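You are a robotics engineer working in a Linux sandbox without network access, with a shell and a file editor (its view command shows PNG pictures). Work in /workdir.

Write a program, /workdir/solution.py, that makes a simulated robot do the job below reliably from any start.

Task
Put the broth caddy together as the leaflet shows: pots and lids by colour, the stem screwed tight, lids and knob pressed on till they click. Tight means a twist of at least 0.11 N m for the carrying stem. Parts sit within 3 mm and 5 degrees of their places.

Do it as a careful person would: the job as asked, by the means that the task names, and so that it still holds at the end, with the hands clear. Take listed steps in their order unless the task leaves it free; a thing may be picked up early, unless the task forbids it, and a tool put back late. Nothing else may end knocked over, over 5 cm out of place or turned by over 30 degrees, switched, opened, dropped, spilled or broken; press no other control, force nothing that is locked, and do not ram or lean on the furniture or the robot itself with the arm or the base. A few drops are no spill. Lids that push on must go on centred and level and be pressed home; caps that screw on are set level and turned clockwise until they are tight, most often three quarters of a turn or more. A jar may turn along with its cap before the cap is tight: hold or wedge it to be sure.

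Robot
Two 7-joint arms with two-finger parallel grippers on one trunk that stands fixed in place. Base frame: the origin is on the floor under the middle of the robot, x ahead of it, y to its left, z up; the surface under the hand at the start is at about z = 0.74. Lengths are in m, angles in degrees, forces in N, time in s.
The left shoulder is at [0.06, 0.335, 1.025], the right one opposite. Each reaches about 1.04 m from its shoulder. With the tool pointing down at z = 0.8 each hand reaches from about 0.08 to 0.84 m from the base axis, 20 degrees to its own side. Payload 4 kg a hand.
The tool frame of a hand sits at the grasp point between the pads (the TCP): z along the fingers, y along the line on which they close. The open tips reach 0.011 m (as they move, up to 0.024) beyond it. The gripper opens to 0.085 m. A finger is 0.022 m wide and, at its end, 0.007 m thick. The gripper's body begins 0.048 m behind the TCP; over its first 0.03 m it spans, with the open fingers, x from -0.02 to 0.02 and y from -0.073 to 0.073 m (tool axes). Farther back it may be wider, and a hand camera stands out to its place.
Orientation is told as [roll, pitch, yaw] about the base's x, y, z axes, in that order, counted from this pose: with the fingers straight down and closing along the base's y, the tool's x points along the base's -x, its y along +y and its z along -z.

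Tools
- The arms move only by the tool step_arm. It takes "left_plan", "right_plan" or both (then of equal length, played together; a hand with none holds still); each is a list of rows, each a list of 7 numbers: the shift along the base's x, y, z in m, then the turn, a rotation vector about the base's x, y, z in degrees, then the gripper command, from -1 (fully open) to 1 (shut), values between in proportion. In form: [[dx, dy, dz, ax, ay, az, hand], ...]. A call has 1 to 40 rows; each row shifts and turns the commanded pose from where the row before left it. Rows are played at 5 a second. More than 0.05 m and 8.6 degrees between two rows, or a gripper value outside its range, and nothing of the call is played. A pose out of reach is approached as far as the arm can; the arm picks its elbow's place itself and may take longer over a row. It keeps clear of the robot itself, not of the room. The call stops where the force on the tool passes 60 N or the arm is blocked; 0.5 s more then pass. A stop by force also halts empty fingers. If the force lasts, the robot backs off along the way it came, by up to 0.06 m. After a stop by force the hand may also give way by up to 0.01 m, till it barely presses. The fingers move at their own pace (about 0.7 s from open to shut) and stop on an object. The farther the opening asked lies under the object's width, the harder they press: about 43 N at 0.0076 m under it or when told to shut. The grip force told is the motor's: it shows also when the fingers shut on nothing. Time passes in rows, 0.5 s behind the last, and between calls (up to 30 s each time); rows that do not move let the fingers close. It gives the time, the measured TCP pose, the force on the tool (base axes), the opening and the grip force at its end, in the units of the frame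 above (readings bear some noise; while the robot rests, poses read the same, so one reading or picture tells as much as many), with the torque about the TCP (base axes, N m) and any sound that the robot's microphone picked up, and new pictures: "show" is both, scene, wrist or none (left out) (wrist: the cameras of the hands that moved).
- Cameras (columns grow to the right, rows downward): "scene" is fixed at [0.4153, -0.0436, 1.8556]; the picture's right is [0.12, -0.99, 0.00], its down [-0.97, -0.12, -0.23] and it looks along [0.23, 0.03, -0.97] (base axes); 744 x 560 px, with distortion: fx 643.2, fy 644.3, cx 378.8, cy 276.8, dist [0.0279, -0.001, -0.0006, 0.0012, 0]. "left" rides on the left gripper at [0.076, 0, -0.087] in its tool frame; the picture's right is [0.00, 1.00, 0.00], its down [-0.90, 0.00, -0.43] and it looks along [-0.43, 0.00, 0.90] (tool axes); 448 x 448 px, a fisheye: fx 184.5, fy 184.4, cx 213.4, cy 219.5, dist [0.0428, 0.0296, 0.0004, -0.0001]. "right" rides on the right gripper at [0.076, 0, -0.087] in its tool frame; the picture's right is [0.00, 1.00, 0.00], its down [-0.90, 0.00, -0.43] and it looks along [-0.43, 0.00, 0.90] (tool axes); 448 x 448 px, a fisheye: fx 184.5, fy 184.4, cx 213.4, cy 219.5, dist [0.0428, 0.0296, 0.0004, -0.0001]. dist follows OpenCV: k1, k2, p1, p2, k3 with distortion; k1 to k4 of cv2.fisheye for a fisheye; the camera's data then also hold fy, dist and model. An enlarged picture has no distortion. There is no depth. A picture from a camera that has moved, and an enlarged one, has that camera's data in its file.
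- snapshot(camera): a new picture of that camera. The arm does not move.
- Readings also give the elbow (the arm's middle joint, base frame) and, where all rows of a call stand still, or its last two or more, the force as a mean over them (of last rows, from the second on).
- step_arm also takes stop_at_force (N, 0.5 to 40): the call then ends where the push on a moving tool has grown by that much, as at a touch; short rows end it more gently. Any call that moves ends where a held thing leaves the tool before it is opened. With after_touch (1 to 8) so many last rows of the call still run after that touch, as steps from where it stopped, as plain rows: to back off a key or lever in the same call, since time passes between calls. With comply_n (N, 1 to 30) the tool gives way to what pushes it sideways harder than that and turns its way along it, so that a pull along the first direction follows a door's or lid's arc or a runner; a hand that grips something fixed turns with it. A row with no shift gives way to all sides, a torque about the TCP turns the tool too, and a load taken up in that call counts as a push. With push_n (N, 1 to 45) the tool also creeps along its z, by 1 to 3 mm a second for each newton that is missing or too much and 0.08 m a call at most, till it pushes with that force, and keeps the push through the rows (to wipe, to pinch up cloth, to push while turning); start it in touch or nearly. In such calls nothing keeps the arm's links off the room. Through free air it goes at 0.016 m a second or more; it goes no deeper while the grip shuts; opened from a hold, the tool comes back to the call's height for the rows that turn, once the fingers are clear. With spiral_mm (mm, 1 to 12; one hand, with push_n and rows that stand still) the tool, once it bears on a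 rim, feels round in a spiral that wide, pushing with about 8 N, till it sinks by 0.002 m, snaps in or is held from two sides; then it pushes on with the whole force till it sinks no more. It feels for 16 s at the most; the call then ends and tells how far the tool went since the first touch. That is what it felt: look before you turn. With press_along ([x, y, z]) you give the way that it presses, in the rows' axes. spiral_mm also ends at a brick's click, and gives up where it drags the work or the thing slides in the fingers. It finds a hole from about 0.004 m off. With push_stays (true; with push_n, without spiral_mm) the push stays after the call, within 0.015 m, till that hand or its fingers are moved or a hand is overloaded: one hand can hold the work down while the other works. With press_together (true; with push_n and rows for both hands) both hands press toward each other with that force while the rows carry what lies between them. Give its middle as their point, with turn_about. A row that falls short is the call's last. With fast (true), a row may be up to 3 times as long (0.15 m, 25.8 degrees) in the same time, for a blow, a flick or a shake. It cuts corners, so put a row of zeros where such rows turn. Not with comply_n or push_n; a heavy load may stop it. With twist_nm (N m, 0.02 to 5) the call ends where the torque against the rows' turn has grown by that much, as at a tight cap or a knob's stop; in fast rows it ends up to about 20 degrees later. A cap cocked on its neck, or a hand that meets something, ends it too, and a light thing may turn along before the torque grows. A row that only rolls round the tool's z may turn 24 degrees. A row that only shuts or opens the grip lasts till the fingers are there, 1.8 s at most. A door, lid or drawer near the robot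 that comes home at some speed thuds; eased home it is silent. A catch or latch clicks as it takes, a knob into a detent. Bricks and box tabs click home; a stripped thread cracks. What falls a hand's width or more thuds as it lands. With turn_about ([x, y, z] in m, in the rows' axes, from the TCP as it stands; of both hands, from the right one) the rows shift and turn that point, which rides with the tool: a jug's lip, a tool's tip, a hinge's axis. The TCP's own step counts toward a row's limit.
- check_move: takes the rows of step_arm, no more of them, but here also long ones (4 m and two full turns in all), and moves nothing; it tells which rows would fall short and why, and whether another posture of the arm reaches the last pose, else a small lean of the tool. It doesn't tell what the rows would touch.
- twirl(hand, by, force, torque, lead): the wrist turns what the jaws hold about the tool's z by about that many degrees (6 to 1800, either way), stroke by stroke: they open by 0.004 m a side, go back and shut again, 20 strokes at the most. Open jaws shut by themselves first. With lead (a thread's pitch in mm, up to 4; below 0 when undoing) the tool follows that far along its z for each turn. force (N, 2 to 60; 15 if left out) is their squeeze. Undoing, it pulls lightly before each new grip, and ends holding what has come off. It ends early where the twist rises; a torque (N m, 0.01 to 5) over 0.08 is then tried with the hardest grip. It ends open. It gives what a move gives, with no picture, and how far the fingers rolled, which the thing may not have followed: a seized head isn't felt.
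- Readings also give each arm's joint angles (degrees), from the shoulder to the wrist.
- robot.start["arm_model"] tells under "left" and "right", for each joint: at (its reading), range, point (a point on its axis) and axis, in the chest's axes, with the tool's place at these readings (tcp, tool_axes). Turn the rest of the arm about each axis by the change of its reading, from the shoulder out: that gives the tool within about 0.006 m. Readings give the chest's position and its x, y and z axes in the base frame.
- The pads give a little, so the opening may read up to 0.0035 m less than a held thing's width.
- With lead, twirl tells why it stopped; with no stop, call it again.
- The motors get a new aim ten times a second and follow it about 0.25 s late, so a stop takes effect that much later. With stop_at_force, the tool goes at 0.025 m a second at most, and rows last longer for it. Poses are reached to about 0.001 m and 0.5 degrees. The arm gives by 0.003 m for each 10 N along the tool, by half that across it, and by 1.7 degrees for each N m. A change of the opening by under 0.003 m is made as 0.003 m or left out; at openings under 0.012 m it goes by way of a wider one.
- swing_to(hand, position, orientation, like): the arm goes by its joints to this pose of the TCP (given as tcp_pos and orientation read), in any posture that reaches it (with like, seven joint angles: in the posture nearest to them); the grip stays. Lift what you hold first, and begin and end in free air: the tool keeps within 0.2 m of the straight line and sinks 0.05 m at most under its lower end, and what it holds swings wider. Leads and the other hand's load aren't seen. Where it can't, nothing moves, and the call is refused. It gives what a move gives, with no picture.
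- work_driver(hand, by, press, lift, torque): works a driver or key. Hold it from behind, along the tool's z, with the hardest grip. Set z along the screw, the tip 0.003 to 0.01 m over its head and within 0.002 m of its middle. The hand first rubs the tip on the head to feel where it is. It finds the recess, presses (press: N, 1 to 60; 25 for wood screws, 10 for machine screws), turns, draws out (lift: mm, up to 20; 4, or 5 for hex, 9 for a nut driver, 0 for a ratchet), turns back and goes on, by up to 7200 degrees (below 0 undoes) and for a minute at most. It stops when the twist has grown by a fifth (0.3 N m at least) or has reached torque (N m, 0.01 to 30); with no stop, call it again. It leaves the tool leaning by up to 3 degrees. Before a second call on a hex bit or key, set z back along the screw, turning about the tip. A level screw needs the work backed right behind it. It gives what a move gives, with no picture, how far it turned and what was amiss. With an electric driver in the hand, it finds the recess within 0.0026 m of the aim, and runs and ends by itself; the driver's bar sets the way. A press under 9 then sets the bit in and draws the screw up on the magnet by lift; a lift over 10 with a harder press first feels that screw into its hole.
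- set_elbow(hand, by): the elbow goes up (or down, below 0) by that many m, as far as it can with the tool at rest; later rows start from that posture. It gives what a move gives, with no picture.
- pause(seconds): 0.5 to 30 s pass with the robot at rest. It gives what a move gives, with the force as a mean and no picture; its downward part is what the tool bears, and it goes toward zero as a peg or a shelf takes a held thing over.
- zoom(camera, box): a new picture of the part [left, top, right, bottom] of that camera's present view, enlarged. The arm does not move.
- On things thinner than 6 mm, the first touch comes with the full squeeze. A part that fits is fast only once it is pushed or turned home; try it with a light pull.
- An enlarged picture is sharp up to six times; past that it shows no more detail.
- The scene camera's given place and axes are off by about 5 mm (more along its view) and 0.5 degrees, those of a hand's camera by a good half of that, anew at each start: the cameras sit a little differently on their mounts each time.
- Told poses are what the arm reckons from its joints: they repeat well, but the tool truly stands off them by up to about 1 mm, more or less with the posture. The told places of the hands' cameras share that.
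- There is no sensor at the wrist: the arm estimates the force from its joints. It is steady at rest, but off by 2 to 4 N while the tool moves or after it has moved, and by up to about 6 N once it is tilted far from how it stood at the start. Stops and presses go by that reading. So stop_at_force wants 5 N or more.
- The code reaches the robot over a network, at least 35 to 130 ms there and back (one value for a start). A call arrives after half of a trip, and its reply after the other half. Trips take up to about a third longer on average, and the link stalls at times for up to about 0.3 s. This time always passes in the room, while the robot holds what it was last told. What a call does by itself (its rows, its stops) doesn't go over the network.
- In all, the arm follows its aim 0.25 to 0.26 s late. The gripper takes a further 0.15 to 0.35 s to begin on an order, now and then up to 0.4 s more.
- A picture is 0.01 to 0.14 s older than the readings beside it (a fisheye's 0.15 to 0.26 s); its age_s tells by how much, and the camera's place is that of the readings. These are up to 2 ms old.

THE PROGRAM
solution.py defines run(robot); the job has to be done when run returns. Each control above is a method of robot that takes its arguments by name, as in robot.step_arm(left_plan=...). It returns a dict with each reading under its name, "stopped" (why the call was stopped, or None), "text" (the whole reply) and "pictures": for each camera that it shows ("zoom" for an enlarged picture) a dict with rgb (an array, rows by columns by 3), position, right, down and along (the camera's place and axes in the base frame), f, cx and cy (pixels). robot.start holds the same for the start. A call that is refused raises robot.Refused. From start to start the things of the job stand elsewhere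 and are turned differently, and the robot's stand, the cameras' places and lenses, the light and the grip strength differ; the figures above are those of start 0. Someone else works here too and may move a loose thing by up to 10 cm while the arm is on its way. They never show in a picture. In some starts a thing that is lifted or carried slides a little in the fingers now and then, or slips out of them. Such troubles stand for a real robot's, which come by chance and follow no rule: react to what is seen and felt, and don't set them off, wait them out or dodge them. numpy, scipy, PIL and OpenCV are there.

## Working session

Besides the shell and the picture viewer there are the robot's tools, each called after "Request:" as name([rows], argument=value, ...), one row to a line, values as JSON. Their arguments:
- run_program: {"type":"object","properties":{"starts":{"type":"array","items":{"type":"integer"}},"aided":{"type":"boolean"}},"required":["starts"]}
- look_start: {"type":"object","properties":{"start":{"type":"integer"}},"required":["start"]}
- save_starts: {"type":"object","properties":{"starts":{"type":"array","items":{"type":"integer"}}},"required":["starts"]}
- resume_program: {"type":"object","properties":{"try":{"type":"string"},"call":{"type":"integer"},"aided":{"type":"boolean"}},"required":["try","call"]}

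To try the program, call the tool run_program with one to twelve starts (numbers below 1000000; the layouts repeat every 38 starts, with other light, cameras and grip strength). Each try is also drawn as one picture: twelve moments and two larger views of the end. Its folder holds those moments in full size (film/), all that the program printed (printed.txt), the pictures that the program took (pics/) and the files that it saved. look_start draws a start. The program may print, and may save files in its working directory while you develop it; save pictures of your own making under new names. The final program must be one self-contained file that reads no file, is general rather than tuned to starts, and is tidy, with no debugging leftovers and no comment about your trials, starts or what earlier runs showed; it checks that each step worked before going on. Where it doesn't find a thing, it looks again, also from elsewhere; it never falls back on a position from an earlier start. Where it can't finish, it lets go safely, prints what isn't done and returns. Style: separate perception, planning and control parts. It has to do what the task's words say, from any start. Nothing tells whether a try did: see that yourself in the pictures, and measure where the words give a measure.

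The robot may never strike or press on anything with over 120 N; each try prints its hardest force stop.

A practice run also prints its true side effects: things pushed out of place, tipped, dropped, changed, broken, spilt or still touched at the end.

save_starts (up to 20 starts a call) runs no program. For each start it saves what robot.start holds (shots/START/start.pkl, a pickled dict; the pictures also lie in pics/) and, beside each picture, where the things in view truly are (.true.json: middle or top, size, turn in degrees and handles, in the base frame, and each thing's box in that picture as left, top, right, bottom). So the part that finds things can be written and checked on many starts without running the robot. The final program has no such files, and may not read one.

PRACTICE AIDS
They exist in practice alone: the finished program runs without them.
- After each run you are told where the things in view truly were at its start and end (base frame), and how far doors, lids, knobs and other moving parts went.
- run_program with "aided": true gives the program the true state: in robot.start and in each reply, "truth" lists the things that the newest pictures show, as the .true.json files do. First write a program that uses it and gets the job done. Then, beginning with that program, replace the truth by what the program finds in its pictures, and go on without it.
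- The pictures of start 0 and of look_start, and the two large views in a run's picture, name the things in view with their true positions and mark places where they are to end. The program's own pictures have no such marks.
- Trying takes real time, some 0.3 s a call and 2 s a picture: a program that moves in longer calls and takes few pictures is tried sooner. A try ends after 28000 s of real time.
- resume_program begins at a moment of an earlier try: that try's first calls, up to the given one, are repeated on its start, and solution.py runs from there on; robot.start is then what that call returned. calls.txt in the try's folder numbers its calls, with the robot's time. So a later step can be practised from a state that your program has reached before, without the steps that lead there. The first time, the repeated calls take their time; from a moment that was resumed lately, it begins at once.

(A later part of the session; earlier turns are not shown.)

```bash
cd /workdir && cat src/40_scene.py src/60_control.py
```

```text
# ======================================================================================
# Perception: what is known of the scene, and how the hand cameras keep it up to date
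# ======================================================================================


class Part:
    def __init__(self, kind, colour):
        self.kind, self.shape, self.colour = KINDS[kind], KINDS[kind].shape, colour
        self.name = kind if colour == "black" else f"{colour} {kind}"
        self.pose = None  # where it lies loose; None while that isn't known
        self.last_place = None
        self.astray = False  # it fell or went missing, and may lie anywhere and anyhow
        self.on_caddy = False
        self.done = False
        self.goes = self.setbacks = 0

    @property
    def floor(self):
        """The level of the surface round the part; one that leans is taken to lean on a board."""
        foot = lowest_point(self.shape, self.pose)
        flat = self.pose.p[0] < BOARDS_FROM_X or self.kind.rests_flat(self.pose)
        return TABLE_Z if flat and foot < (TABLE_Z + BOARD_Z) / 2 else max(BOARD_Z, foot - 0.003)


class Scene:
    def __init__(self):
        self.caddy = None
        self.ring_of = {}
        self.back_wall = 0.0  # nothing is known of the room beyond the farthest part
        self.stem, self.knob = Part("stem", "black"), Part("knob", "black")
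        self.pots = {colour: Part("pot", colour) for colour in COLOURS}
        self.lids = {colour: Part("lid", colour) for colour in COLOURS}
        self.steps = [[self.stem], list(self.pots.values()), list(self.lids.values()), [self.knob]]
        self.parts = [part for step in self.steps for part in step]

    def seat(self, part):
        """The pose that a part has when it is home."""
        foot = RINGS[self.ring_of[part.colour]] if part.colour in COLOURS else np.zeros(3)
        return self.caddy @ Pose(foot + UP * (part.kind.seat_height + part.shape.height / 2))

    def solids(self, but=None):
        return [(part.shape, self.seat(part) if part.on_caddy else part.pose) for part in self.parts
                if part is not but and (part.on_caddy or part.pose is not None)]

    def cloud(self, but=None, caddy=True):
        """Points on the surfaces of everything that a hand must keep clear of."""
        clouds = [pose.to_world(shape.skin) for shape, pose in self.solids(but)]
        if caddy and self.caddy is not None:
            clouds.append(self.caddy.to_world(CADDY_SKIN))
        return np.concatenate(clouds + [np.zeros((0, 3))])

    def levels(self, spot):
        """The heights of the surfaces on which a part may rest near this spot."""
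        if norm((spot - self.caddy.p)[:2]) > CADDY_RADIUS + 0.02:
            return [TABLE_Z, BOARD_Z]
        tops = {self.seat(part).p[2] + part.shape.height / 2 for part in self.parts
                if part.on_caddy and part.colour in COLOURS}
        return [TABLE_Z, HOLE_Z, CADDY_TOP_Z, *tops]

    def is_taken(self, spot, part):
        """Whether something else explains what shows at this spot, if the part lies as usual."""
        return not part.astray and (
            norm((spot - self.caddy.p)[:2]) < CADDY_RADIUS
            or any(norm((spot - pose.p)[:2]) < shape.radius + 0.008 for shape, pose in self.solids(but=part)))

    def next_part(self):
        """The part to work on; within a step, one that keeps giving trouble waits for the others."""
        waiting = next(filter(None, ([part for part in step if not part.done] for step in self.steps)), [])
        return min(waiting, key=lambda part: (part.setbacks // 3, not part.astray), default=None)


class Eyes:
    """The two hand cameras."""

    def __init__(self, robot, arms, scene):
        self.robot, self.arms, self.scene = robot, arms, scene
        self.mounts = {hand: Pose(np.zeros(3)) for hand in SIDES}
        self.casts, self.lenses, self.brackets = {}, {}, {}

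    def view(self, hand, picture):
        hands = [(self.arms.tool(side), hand_boxes(self.arms.width(side))) for side in SIDES]
        return View(picture, self.mounts[hand], hands, self.casts[hand])

    def wide(self, hand):
        picture = self.robot.snapshot(camera=hand)["pictures"][hand]
        if hand not in self.casts:
            self.casts[hand], self.lenses[hand] = colour_cast(picture), Lens(picture)
            self.brackets[hand] = self.arms.tool(hand).inverse() @ told_camera(picture)
        return self.view(hand, picture)

    def close(self, hand, middle, radius):
        """An enlarged view of a ball round this point."""
        camera = self.arms.tool(hand) @ self.brackets[hand] @ self.mounts[hand]
        across = Pose.of_part(middle, middle - camera.p).to_world(radius * ring_directions(1.0, 0.2)[0])
        pixels = self.lenses[hand].pixels(camera.to_local(across)).clip(0, PICTURE_SIZE)
        box = [int(edge) for edge in (*pixels.min(axis=0), *pixels.max(axis=0))]
        try:
            return self.view(hand, self.robot.zoom(camera=hand, box=box)["pictures"]["zoom"])
        except self.robot.Refused as refusal:
            raise Setback("the place is out of the camera's view") from refusal

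    def hiders(self, hand, but=None):
        """The solids that may stand between a camera and what it looks at."""
        tool, load = self.arms.tool(hand), self.arms.loads[hand]
        near_by = [(shape, pose) for shape, pose in self.scene.solids(but) if norm((pose.p - tool.p)[:2]) < 0.25]
        return near_by + ([(load.part.shape, tool @ load.held)] if load else [])

    def find_caddy(self, hand):
        """Searches the whole view for the caddy and reads the colours of its rings."""
        scene = self.scene
        view = self.wide(hand)
        guess = search_caddy(view, any(pot.on_caddy for pot in scene.pots.values()))
        if view.outline(CADDY, guess)[1] < 0.8:
            return False
        view = self.close(hand, guess.p, CADDY_RADIUS)
        matches = ring_colours(view, guess)
        rings, colours = linear_sum_assignment(matches, maximize=True)
        before = scene.caddy, scene.ring_of
        scene.caddy, scene.ring_of = guess, {COLOURS[colour]: ring for ring, colour in zip(rings, colours)}
        if np.sort(matches[rings, colours])[1] > 0.3 and self.track_caddy(hand, view):
            return True
        scene.caddy, scene.ring_of = before
        return False

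    def track_caddy(self, hand, view=None):
        """Measures the caddy anew; false if it is no longer where it was."""
        scene = self.scene
        view = view or self.close(hand, scene.caddy.p, CADDY_RADIUS)
        hiders = self.hiders(hand)
        fit = fit_pose(view, CADDY, scene.caddy, standing_on_table, hiders, (0.008,) + FIT_PASSES)
        if fit.support < SURE_SUPPORT or fit.visible < 0.12:
            return False
        matches = ring_colours(view, fit.pose, hiders)
        if any(row.max() > row[COLOURS.index(colour)] + 0.6 and COLOURS[row.argmax()] != "white"
               for colour, row in ((colour, matches[ring]) for colour, ring in scene.ring_of.items())):
            return False
        scene.caddy = Pose([*fit.pose.p[:2], CADDY_TOP_Z], turn_z(azimuth(fit.pose.R[:, 0])))
        return True

    def sight_caddy(self, hand):
        """One sighting for solve_mount, or None."""
        view = self.close(hand, self.scene.caddy.p, CADDY_RADIUS + 0.008)
        found = search_caddy(view)
        fifths = round((azimuth(self.scene.caddy.R[:, 0]) - azimuth(found.R[:, 0])) / 72)
        fit = fit_pose(view, CADDY, found @ Pose(np.zeros(3), turn_z(72 * fifths)), others=self.hiders(hand))
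        return (view.told, view.camera.inverse() @ fit.pose) if fit.support > 0.75 else None

    def find_parts(self, hand, parts):
        """Searches the whole view for these parts, and takes a close look at each likely place."""
        scene, view = self.scene, self.wide(hand)
        for part in sorted(parts, key=lambda part: {"white": 1, "black": 2}.get(part.colour, 0)):
            spots = [spot for spot in tinted_spots(view, part.colour) if not scene.is_taken(spot, part)]
            guesses = [guess for spot in spots[:8 if part.colour in ("white", "black") else 3]
                       for guess in guess_poses(view, part, spot, scene.levels(spot), self.round_about(spot, part))[:1]]
            tried = []
            for score, pose in sorted(guesses, key=lambda guess: -guess[0]):
                if score < 0.35 or len(tried) == 3 or part.pose is not None:
                    break
                if all(norm(pose.p - spot) > 0.02 for spot in tried) and not scene.is_taken(pose.p, part):
                    tried.append(pose.p)
                    self.track_part(hand, part, pose.p)

    def round_about(self, spot, part):
        """The solids that may hide some of a part near this spot."""
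        solids = self.scene.solids(but=part) + [(CADDY_BODY, self.scene.caddy.raised(-CADDY_BODY.height / 2))]
        return [(shape, pose) for shape, pose in solids if norm((pose.p - spot)[:2]) < shape.radius + 0.14]

    def track_part(self, hand, part, spot):
        """Measures a loose part near this spot; its pose is None if it isn't there."""
        view = self.close(hand, spot, part.shape.reach + 0.02)
        fit = search_part(view, part, spot, self.scene.levels(spot), self.round_about(spot, part))
        part.pose = fit.pose if fit and not self.scene.is_taken(fit.pose.p, part) else None
        if part.pose is not None:
            part.last_place = part.pose.p
        return part.pose is not None

    def recheck_near(self, hand, spot):
        """Measures anew the loose parts in plain view round this spot; gives those that are gone."""
        view = self.wide(hand)
        near_by = [part for part in self.scene.parts if part.pose is not None and norm(part.pose.p - spot) < 0.2
                   and view.outline(part.shape, part.pose, self.round_about(part.pose.p, part))[1] > 0.7]
        return [part for part in near_by if not self.track_part(hand, part, part.pose.p)]

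    def measure_load(self, hand):
        """Measures how the part sits between the fingers now."""
        tool, load = self.arms.tool(hand), self.arms.loads[hand]
        view = self.close(hand, (tool @ load.held).p, load.part.shape.reach + 0.012)
        fit = search_held(view, load.part, tool, load.held)
        if fit.support > 0.5:
            load.held = tool.inverse() @ fit.pose
        return fit.support > 0.5

    def measure_seat(self, hand, part):
        """Where exactly the part has to go, seen from just above that place."""
        scene = self.scene
        if part.shape is not LID:
            if not self.track_caddy(hand):
                raise Setback("the caddy has moved")
            return scene.seat(part)
        pot = scene.pots[part.colour]
        standing = scene.seat(pot)
        view = self.close(hand, standing.p + UP * POT.height / 2, 0.04)
        fit = fit_pose(view, POT_MOUTH, standing, near(standing, 0.001, 0.3), self.hiders(hand, but=pot), FIT_PASSES[2:])
        shift = (fit.pose.p - standing.p) * [1, 1, 0]
        if fit.support < 0.4 or norm(shift) > 0.004:
            pot.done = False
            raise Setback("its pot is not where it was")
        return scene.seat(part).shifted(shift)

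    def is_home(self, hand, part):
        """Whether the part shows at its place on the caddy."""
        seat = self.scene.seat(part)
        view = self.close(hand, seat.p, part.shape.reach + 0.015)
        shape = POT_MOUTH if part.shape is POT else part.shape
        fit = fit_pose(view, shape, seat, near(seat, 0.003, 2.0), self.hiders(hand, but=part))
        shows = fit.support > 0.4 and not end_for_end(view, fit.pose) if part.shape is POT else fit.support > 0.55
        off = fit.pose.p - seat.p
        return shows and norm(off[:2]) < 0.006 and abs(off[2]) < 0.003 and fit.pose.tilt < 5


# ======================================================================================
# Control
# ======================================================================================

ROW_SHIFT, ROW_TURN, ROWS_IN_A_CALL = 0.045, 8.4, 40
SHUT = 0.0
TOUCH, BUMP = 7, 12  # newtons: an intended touch, and something in the way


def thinned(poses):
    """Leaves out as many of the closely spaced poses as the limits of a row allow."""
    kept = [poses[0]]
    for pose, following in zip(poses[1:], poses[2:]):
        distance, turning = kept[-1].apart(following)
        if distance > ROW_SHIFT or turning > ROW_TURN:
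            kept.append(pose)
    return kept + [poses[-1]]


class Arms:
    """Moves the two arms and keeps their latest readings."""

    def __init__(self, robot):
        self.robot = robot
        self.readings = dict(robot.start)
        self.openings = {hand: OPEN for hand in SIDES}
        self.loads = {hand: None for hand in SIDES}
        self.clicks = 0

    def tool(self, hand):
        turned = Rotation.from_euler("xyz", self.readings[f"{hand}_orientation"], degrees=True)
        return Pose(self.readings[f"{hand}_tcp_pos"], turned.as_matrix() @ TOOL_DOWN)

    def width(self, hand):
        return self.readings[f"{hand}_width"]

    def call(self, control, **arguments):
        try:
            reply = getattr(self.robot, control)(**arguments)
        except self.robot.Refused as refusal:
            raise Setback(f"the robot refused: {refusal}") from refusal
        self.readings.update(reply)
        sounds = " ".join(line for line in reply["text"].splitlines() if line.startswith("heard"))
        self.clicks += "snap" in sounds or "click" in sounds
        return reply

    def play(self, hand, poses, **guards):
        """Takes the tool through the poses, a row for each; gives why it stopped early, if it did."""
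        fingers = 1 - 2 * self.openings[hand] / OPEN
        rows = [[float(value) for value in (*(b.p - a.p), *np.degrees(turn_of(b.R @ a.R.T)), fingers)]
                for a, b in zip(poses, poses[1:])]
        stopped = None
        for first in range(0, len(rows), ROWS_IN_A_CALL):
            reply = self.call("step_arm", **{f"{hand}_plan": rows[first:first + ROWS_IN_A_CALL]}, **guards)
            stopped = reply["stopped"]
            load = self.loads[hand]
            if load and self.width(hand) < load.width / 2:
                self.loads[hand] = None
                load.part.last_place = (load.part.last_place + 3 * self.tool(hand).p) / 4
                raise Setback("it slipped out of the fingers")
            if stopped:
                break
        return stopped

    def follow(self, hand, legs):
        """Moves through free air, with a moment's rest after each leg so that no corner is cut."""
        legs = [thinned(leg) + leg[-1:] for leg in legs if len(leg) > 2 or leg is legs[-1]]
        stopped = self.play(hand, [self.tool(hand)] + [pose for leg in legs for pose in leg[1:]])
        if stopped or norm(self.readings[f"{hand}_ft_force"]) > 1.3 * BUMP:
            self.play(hand, sweep(hand, self.tool(hand), self.tool(hand).raised(0.05)))
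            raise Setback("the hand met something on its way")

    def move(self, hand, goal, tolerance=0.003):
        """Goes straight to the goal through free air, and corrects what is left over."""
        end = within_reach(hand, goal)
        for _ in range(3):
            distance, turning = self.tool(hand).apart(end)
            if distance < tolerance and turning < 500 * tolerance:
                return
            self.follow(hand, [sweep(hand, self.tool(hand), goal)])
        distance, turning = self.tool(hand).apart(end)
        if distance > 0.006 or turning > 4:
            raise Setback("the arm can't get there")

    def line_up(self, hand, goal):
        """Brings the tool exactly over the goal, at its present height."""
        for _ in range(3):
            above = Pose([*goal.p[:2], self.tool(hand).p[2]], goal.R)
            distance, turning = self.tool(hand).apart(above)
            if distance > 0.00035 or turning > 0.7:
                self.follow(hand, [sweep(hand, self.tool(hand), above)])

    def feel(self, hand, goal, force):
        """Goes slowly straight to the goal; true if it met this force on the way."""
        poses = sweep(hand, self.tool(hand), goal)
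        return bool(self.play(hand, poses + poses[-1:], stop_at_force=force))

    def press(self, hand, force, rows=4, **options):
        """Pushes straight down with this force, which stays on until the next move or press."""
        return self.play(hand, [self.tool(hand)] * (rows + 1), push_n=force, press_along=[0, 0, -1], **options)

    def ease(self, hand):
        self.press(hand, 1)

    def fingers(self, hand, opening):
        self.openings[hand] = opening
        self.play(hand, [self.tool(hand)] * 2)

    def twirl(self, hand, degrees, **options):
        """Turns what is between the fingers; gives why that stopped early, or an empty text."""
        reply = self.call("twirl", hand=hand, by=degrees, **options)
        self.openings[hand] = self.width(hand)
        return reply["stopped"] or ""
```

```bash
cd /workdir && cat src/50_planning.py
```

```text
# ======================================================================================
# Planning: reach, grasps and routes
# ======================================================================================

SHOULDERS = {hand: np.array([0.06, 0.335 * side, 1.025]) for hand, side in SIDES.items()}
UPPER_ARM, FOREARM, WRIST_TO_TCP = 0.4208, 0.3143, 0.31
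WORKING_STRETCH = 0.718  # shoulder to wrist, where the hand touches things
UTMOST_STRETCH = 0.728
FINGER_ROOM = 0.016  # how much wider than a part the fingers are when they come
STANDOFF = 0.07  # how far from a part the hand stops to look at it


def posture(hand, places, turns):
    """For tool poses: the arm's stretch, the wrist's bend, and its roll from the middle of its range."""
    fingers = turns[..., 2]
    arm = places - WRIST_TO_TCP * fingers - SHOULDERS[hand]
    stretch = np.linalg.norm(arm, axis=-1, keepdims=True)
    along = arm / stretch
    up = unit(UP - along * along[..., 2:])
    elbow_way = unit(up + 0.27 * SIDES[hand] * np.cross(up, along))
    ahead = (UPPER_ARM ** 2 - FOREARM ** 2 + stretch ** 2) / (2 * stretch)
    elbow = ahead * along + np.sqrt(np.maximum(UPPER_ARM ** 2 - ahead ** 2, 0)) * elbow_way
    x, y, z = np.moveaxis(np.einsum("...ji,...j->...i", turns, unit(arm - elbow)), -1, 0)
    return stretch[..., 0], np.degrees(np.arccos(z.clip(-1, 1))), np.degrees(np.arctan2(y, x))


def stretch_of(hand, tool):
    return norm(tool.backed(WRIST_TO_TCP).p - SHOULDERS[hand])


def within_reach(hand, tool):
    """The pose, drawn level toward the shoulder as far as that is needed to reach it."""
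    arm = tool.backed(WRIST_TO_TCP).p - SHOULDERS[hand]
    excess = norm(arm[:2]) - np.sqrt(UTMOST_STRETCH ** 2 - arm[2] ** 2)
    return tool.shifted(-max(excess, 0) * unit(arm * [1, 1, 0]))


def looking_at(hand, spot, height, yaw):
    """A pose above a spot, leaning back as far as it has to for the arm to get there."""
    toward = azimuth(SHOULDERS[hand] - [*spot[:2], 0])
    poses = [Pose.of_tool([*spot[:2], height], yaw, leaning(tilt, toward)) for tilt in range(0, 25, 2)]
    return next((pose for pose in poses if stretch_of(hand, pose) < WORKING_STRETCH), within_reach(hand, poses[-1]))


def parking(hand):
    return Pose.of_tool([0.46, 0.44 * SIDES[hand], 0.97], 90 * SIDES[hand])


@dataclass
class Grasp:
    """A part between the fingers; `held` is its pose in the tool frame."""

    part: Part
    held: Pose
    width: float
    cost: float

    @property
    def slant(self):
        return angle(self.held.axis, -UP)

    @property
    def opening(self):
        return self.width + FINGER_ROOM


def grasps_of(part, most_slant, least_depth=0.0):
    """Grasps across the part's axis, the straight and deep ones first."""
    grasps = []
    for rank, (width, height, depths) in enumerate(part.kind.grips):
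        for slant in np.arange(-135, 136, 7.5):
            axis = np.array([np.sin(np.radians(slant)), 0, -np.cos(np.radians(slant))])
            for depth in depths if abs(slant) <= most_slant else ():
                crossing = UP * (tip_reach(width) - depth)
                held = Pose.of_part(crossing + axis * (part.shape.height / 2 - height), axis)
                if depth >= least_depth and hand_gap(width + 0.004, held.to_world(part.shape.skin)) > 0.0012:
                    cost = (slant / 25) ** 2 + 4 * (1 - depth / depths[0]) ** 2 + rank
                    grasps.append(Grasp(part, held, width, cost))
    return sorted(grasps, key=lambda grasp: grasp.cost)


@dataclass
class Stance:
    """A tool pose at which the hand works, and how much speaks against it."""

    tool: Pose
    cost: float


@dataclass
class Room:
    """What a hand has to keep clear of."""

    cloud: np.ndarray
    floor: float
    back_wall: float

    def best_stance(self, hand, places, turns, openings, costs=0.0, bound=np.inf):
        """The best of these tool poses for a hand whose opening lies between the two given."""
        stretch, bend, roll = posture(hand, places, turns)
        corners = np.concatenate([hand_corners(opening) for opening in openings])
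        low = places[:, 2] + np.min(turns[:, 2] @ corners.T, axis=1)
        outward = np.array([1, 0, -0.5])  # the leaflet behind the parts leans back
        overhang = ((places - TABLE_Z * UP) @ outward - self.back_wall
                    + np.max(outward @ turns @ corners.T, axis=1))
        wrists = places - WRIST_TO_TCP * turns[:, :, 2]
        lean = np.degrees(np.arccos(-turns[:, 2, 2].clip(-1, 1)))
        possible = ((stretch < WORKING_STRETCH) & (stretch > 0.36) & (bend > 25) & (bend < 112) & (lean < 62)
                    & (np.abs(roll) < 155) & (low > self.floor + 0.002) & (overhang < 0.025)
                    & (wrists[:, 1] * SIDES[hand] > -0.2) & (wrists[:, 0] > 0.25))
        costs = (costs + (lean / 40) ** 2 + (roll / 150) ** 4 + ramp(stretch, 0.69, 0.72) ** 2
                 + ramp(stretch, 0.5, 0.36) + 2 * ramp(bend, 45, 25) + ramp(bend, 95, 112)
                 + 6 * ramp(overhang, -0.005, 0.025) ** 2 + ramp(low, self.floor + 0.004, self.floor + 0.002)
                 + 10 * ((low < BOARD_Z + 0.002) & (places[:, 0] > BOARDS_FROM_X)))
        best = None
        for i in sorted(np.flatnonzero(possible), key=lambda i: costs[i]):
            if costs[i] >= bound:
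                break
            tool = Pose(places[i], turns[i])
            gap = hand_gap(max(openings), tool.to_local(self.cloud))
            cost = costs[i] + 8 * ramp(gap, 0.014, 0.002) ** 2
            if gap > 0.002 and cost < bound:
                best, bound = Stance(tool, cost), cost
        return best

    def best_hold(self, hand, grasp, pose, now=None, bound=np.inf):
        """The best tool pose that has the part at this pose, turned anyhow about its own axis.

        `now` is the tool's present pose, if it is better not to turn far from that.
        """
        tool = grasp.held.inverse()
        spins = pose.R @ SPINS
        turns = spins @ tool.R
        costs = 0.0 if now is None else (3 - np.sum(turns * now.R, axis=(1, 2))) ** 0.5 / 2
        return self.best_stance(hand, pose.p + spins @ tool.p, turns, (grasp.width, grasp.opening), costs, bound)


SPINS = np.array([turn_z(spin) for spin in range(0, 360, 10)])


@dataclass
class Transfer:
    """How one hand takes a part from where it lies to `goal`; to its seat if that is None."""

    hand: str
    grasp: Grasp
    pick: Pose
    place: Pose
    goal: Pose
    cost: float


class Planner:
    def __init__(self, scene):
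        self.scene = scene

    def room(self, part, floor):
        cloud, wall = self.scene.cloud(but=part), self.scene.back_wall
        if part.pose is not None:
            wall = max(wall, part.pose.to_world(part.shape.skin)[:, 0].max())
        return Room(cloud, floor, max(wall, self.scene.caddy.p[0] + CADDY_RADIUS))

    def screwing_hand(self):
        above = Pose.of_tool(self.scene.caddy.p, 0)
        return min(SIDES, key=lambda hand: stretch_of(hand, above))

    def caddy_pull(self):
        """How far the caddy has to come toward the robot for the wrist to stand above its stud."""
        upright = self.scene.seat(self.scene.stem) @ grasps_of(self.scene.stem, 0)[0].held.inverse()
        pulls = np.arange(0, 0.15, 0.002)
        return next((pull for pull in pulls if stretch_of(
            self.screwing_hand(), upright.shifted([-pull, 0, 0])) < WORKING_STRETCH - 0.001), pulls[-1])

    def transfer(self, part, tools):
        """Straight to the part's seat if that can be done, else to a better start on the free strip.

        `tools` are the present poses of the hands.
        """
        kind, tilt = part.kind, part.pose.tilt
        if tilt <= kind.direct_tilt:
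            hands = [self.screwing_hand()] if part.shape is STEM else list(SIDES)
            grasps = [grasp for grasp in grasps_of(part, kind.grip_slant, 0.005) if grasp.width == kind.grips[0][0]]
            best = self.cheapest(part, grasps, {hand: [self.scene.seat(part)] for hand in hands}, CADDY_TOP_Z, tools)
            if best:
                best.goal = None
                return best
        grasps = grasps_of(part, 135)
        for new_tilt in (new_tilt for new_tilt in kind.drop_tilts if new_tilt < tilt + 20):
            goals = {hand: self.free_places(part, hand, new_tilt) for hand in SIDES}
            best = self.cheapest(part, [grasp for grasp in grasps if abs(tilt - new_tilt) < 110],
                                 goals, TABLE_Z, tools)
            if best:
                return best
        raise Setback("no hand can get at it")

    def cheapest(self, part, grasps, goals, floor, tools):
        here, there = self.room(part, part.floor), self.room(part, floor)
        best, bound = None, np.inf
        for grasp, hand in itertools.product(grasps, goals):
            spent = grasp.cost + 2 * ramp(part.pose.p[1] * SIDES[hand], 0.05, -0.1)
            pick = here.best_hold(hand, grasp, part.pose, tools[hand], bound - spent) if spent < bound else None
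            for goal in goals[hand] if pick else ():
                place = there.best_hold(hand, grasp, goal, None, bound - spent - pick.cost)
                if place:
                    bound = spent + pick.cost + place.cost
                    best = Transfer(hand, grasp, pick.tool, place.tool, goal, bound)
        return best

    def free_places(self, part, hand, tilt):
        """Poses on the free strip at this tilt, clear of everything else."""
        side, cloud = SIDES[hand], self.scene.cloud(but=part)
        axis = leaning(tilt, 70 * side)
        height = TABLE_Z + part.shape.depth_below_middle(axis)
        poses = [Pose.of_part([FREE_STRIP_X, y * side, height], axis) for y in (-0.08, 0.0, 0.08, 0.16, 0.24)]
        return [pose for pose in poses if np.linalg.norm((cloud - pose.p)[:, :2], axis=1).min() > 0.07][:3]

    def placing(self, hand, grasp, goal, floor, now):
        """The tool pose that has the held part at the goal."""
        stance = self.room(grasp.part, floor).best_hold(hand, grasp, goal, now)
        if stance is None:
            raise Setback("it can't be put in as it sits in the fingers")
        return stance.tool

    def putting_down(self, hand, grasp):
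        """A (tool pose, part pose) to get rid of what the hand holds, as nearly upright as can be."""
        room = self.room(grasp.part, TABLE_Z)
        for tilt in (*grasp.part.kind.drop_tilts, 30, 60, 120):
            for goal in self.free_places(grasp.part, hand, tilt):
                stance = room.best_hold(hand, grasp, goal)
                if stance:
                    return stance.tool, goal
        raise Setback("there is no room to put it down")

    def brace(self, hand, screwing):
        """Where shut fingers can hold the caddy down, clear of the other hand as that turns."""
        boxes = hand_boxes(0.04)
        swept = revolved([(norm(np.abs(box[:, :2]).max(axis=0)) - 0.005, z) for box in boxes
                          for z in np.arange(box[0, 2], box[1, 2] + 0.005, 0.012)])
        cloud = np.concatenate([self.scene.cloud(but=self.scene.stem, caddy=False), screwing.to_world(swept)])
        tips, tools = hand_corners(0.0), []
        for gap, lean, swing, yaw in itertools.product(range(5), (28, 36, 44), (-30, 0, 30), range(0, 360, 30)):
            outward = azimuth(self.scene.caddy.R[:, 0]) + 72 * gap + 36
            tool = Pose.of_tool(np.zeros(3), yaw, leaning(lean, outward + swing))
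            corners = tool.to_world(tips[tips[:, 2] > 0.02])
            contact = corners[corners[:, 2] < corners[:, 2].min() + 0.0005].mean(axis=0)
            tools.append(tool.shifted(self.scene.caddy.p + 0.09 * heading(outward) - contact))
        places, turns = np.array([tool.p for tool in tools]), np.array([tool.R for tool in tools])
        off_side = 4 * ramp(-turns[:, 1, 2] * SIDES[hand], 0.4, -0.2)
        stance = Room(cloud, CADDY_TOP_Z - 0.007, self.scene.caddy.p[0] + CADDY_RADIUS).best_stance(
            hand, places, turns, (0.0,), off_side)
        if stance is None:
            raise Setback("the other hand can't get at the caddy to hold it")
        return stance.tool

    def pushing(self, hand, point, floor, now, part=None):
        """A tool pose that has the shut finger tips on a point, as nearly from above as can be."""
        toward = azimuth(SHOULDERS[hand] - point)
        turns = np.array([Pose.of_tool(point, yaw, leaning(lean, toward)).R
                          for lean in range(0, 29, 4) for yaw in range(0, 360, 15)])
        tips = hand_corners(0.0)
        places = point + UP * np.max(-turns[:, 2] @ tips.T, axis=1)[:, None]
        places[:, :2] -= tip_reach(0.0) * turns[:, :2, 2]
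        costs = (3 - np.sum(turns * now.R, axis=(1, 2))).clip(min=0) ** 0.5 / 2
        room = Room(self.scene.cloud(but=part, caddy=False), floor, self.scene.caddy.p[0] + CADDY_RADIUS)
        stance = room.best_stance(hand, places, turns, (0.0,), costs)
        if stance is None:
            raise Setback("the finger tips can't get there")
        return stance.tool

    def route(self, hand, start, goal, load=None):
        """Legs of poses from start to goal: up, across above everything, and down."""
        distance, turning = start.apart(goal)
        if norm((goal.p - start.p)[:2]) < 0.025 and turning < 15:
            return [sweep(hand, start, goal)]
        underside = hand_corners(0.03)
        if load:
            underside = np.concatenate([underside, load.held.to_world(load.part.shape.skin)])
        top = np.max(self.scene.cloud()[:, 2], initial=BOARD_Z + POT.height) + 0.025
        across = [pose.raised(max(0.0, top - pose.to_world(underside)[:, 2].min()))
                  for pose in sweep(hand, start, goal)]
        return [sweep(hand, start, across[0]), [within_reach(hand, pose) for pose in across],
                sweep(hand, across[-1], goal)]


def sweep(hand, start, goal):
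    """Closely spaced poses from start to goal, within reach and the way round that the wrist can."""
    (lean, yaw), (end_lean, end_yaw) = start.lean_and_yaw(), goal.lean_and_yaw()

    def between(yawing):
        turning = np.hypot(np.degrees(norm(end_lean - lean)), yawing)
        count = int(max(norm(goal.p - start.p) / 0.01, turning / 2)) + 2
        poses = [Pose(start.p + t * (goal.p - start.p),
                      turn(lean + t * (end_lean - lean)) @ turn_z(yaw + t * yawing) @ TOOL_DOWN)
                 for t in np.linspace(0, 1, count)]
        return [within_reach(hand, pose) for pose in poses]

    def most_roll(poses):
        roll = posture(hand, np.array([pose.p for pose in poses]), np.array([pose.R for pose in poses]))[2]
        return np.abs(np.unwrap(roll, period=360)).max()

    short = wrap(end_yaw - yaw)
    if abs(short) < 15:
        return between(short)
    return min(between(short), between(short - 360 * np.sign(short)), key=most_roll)
```

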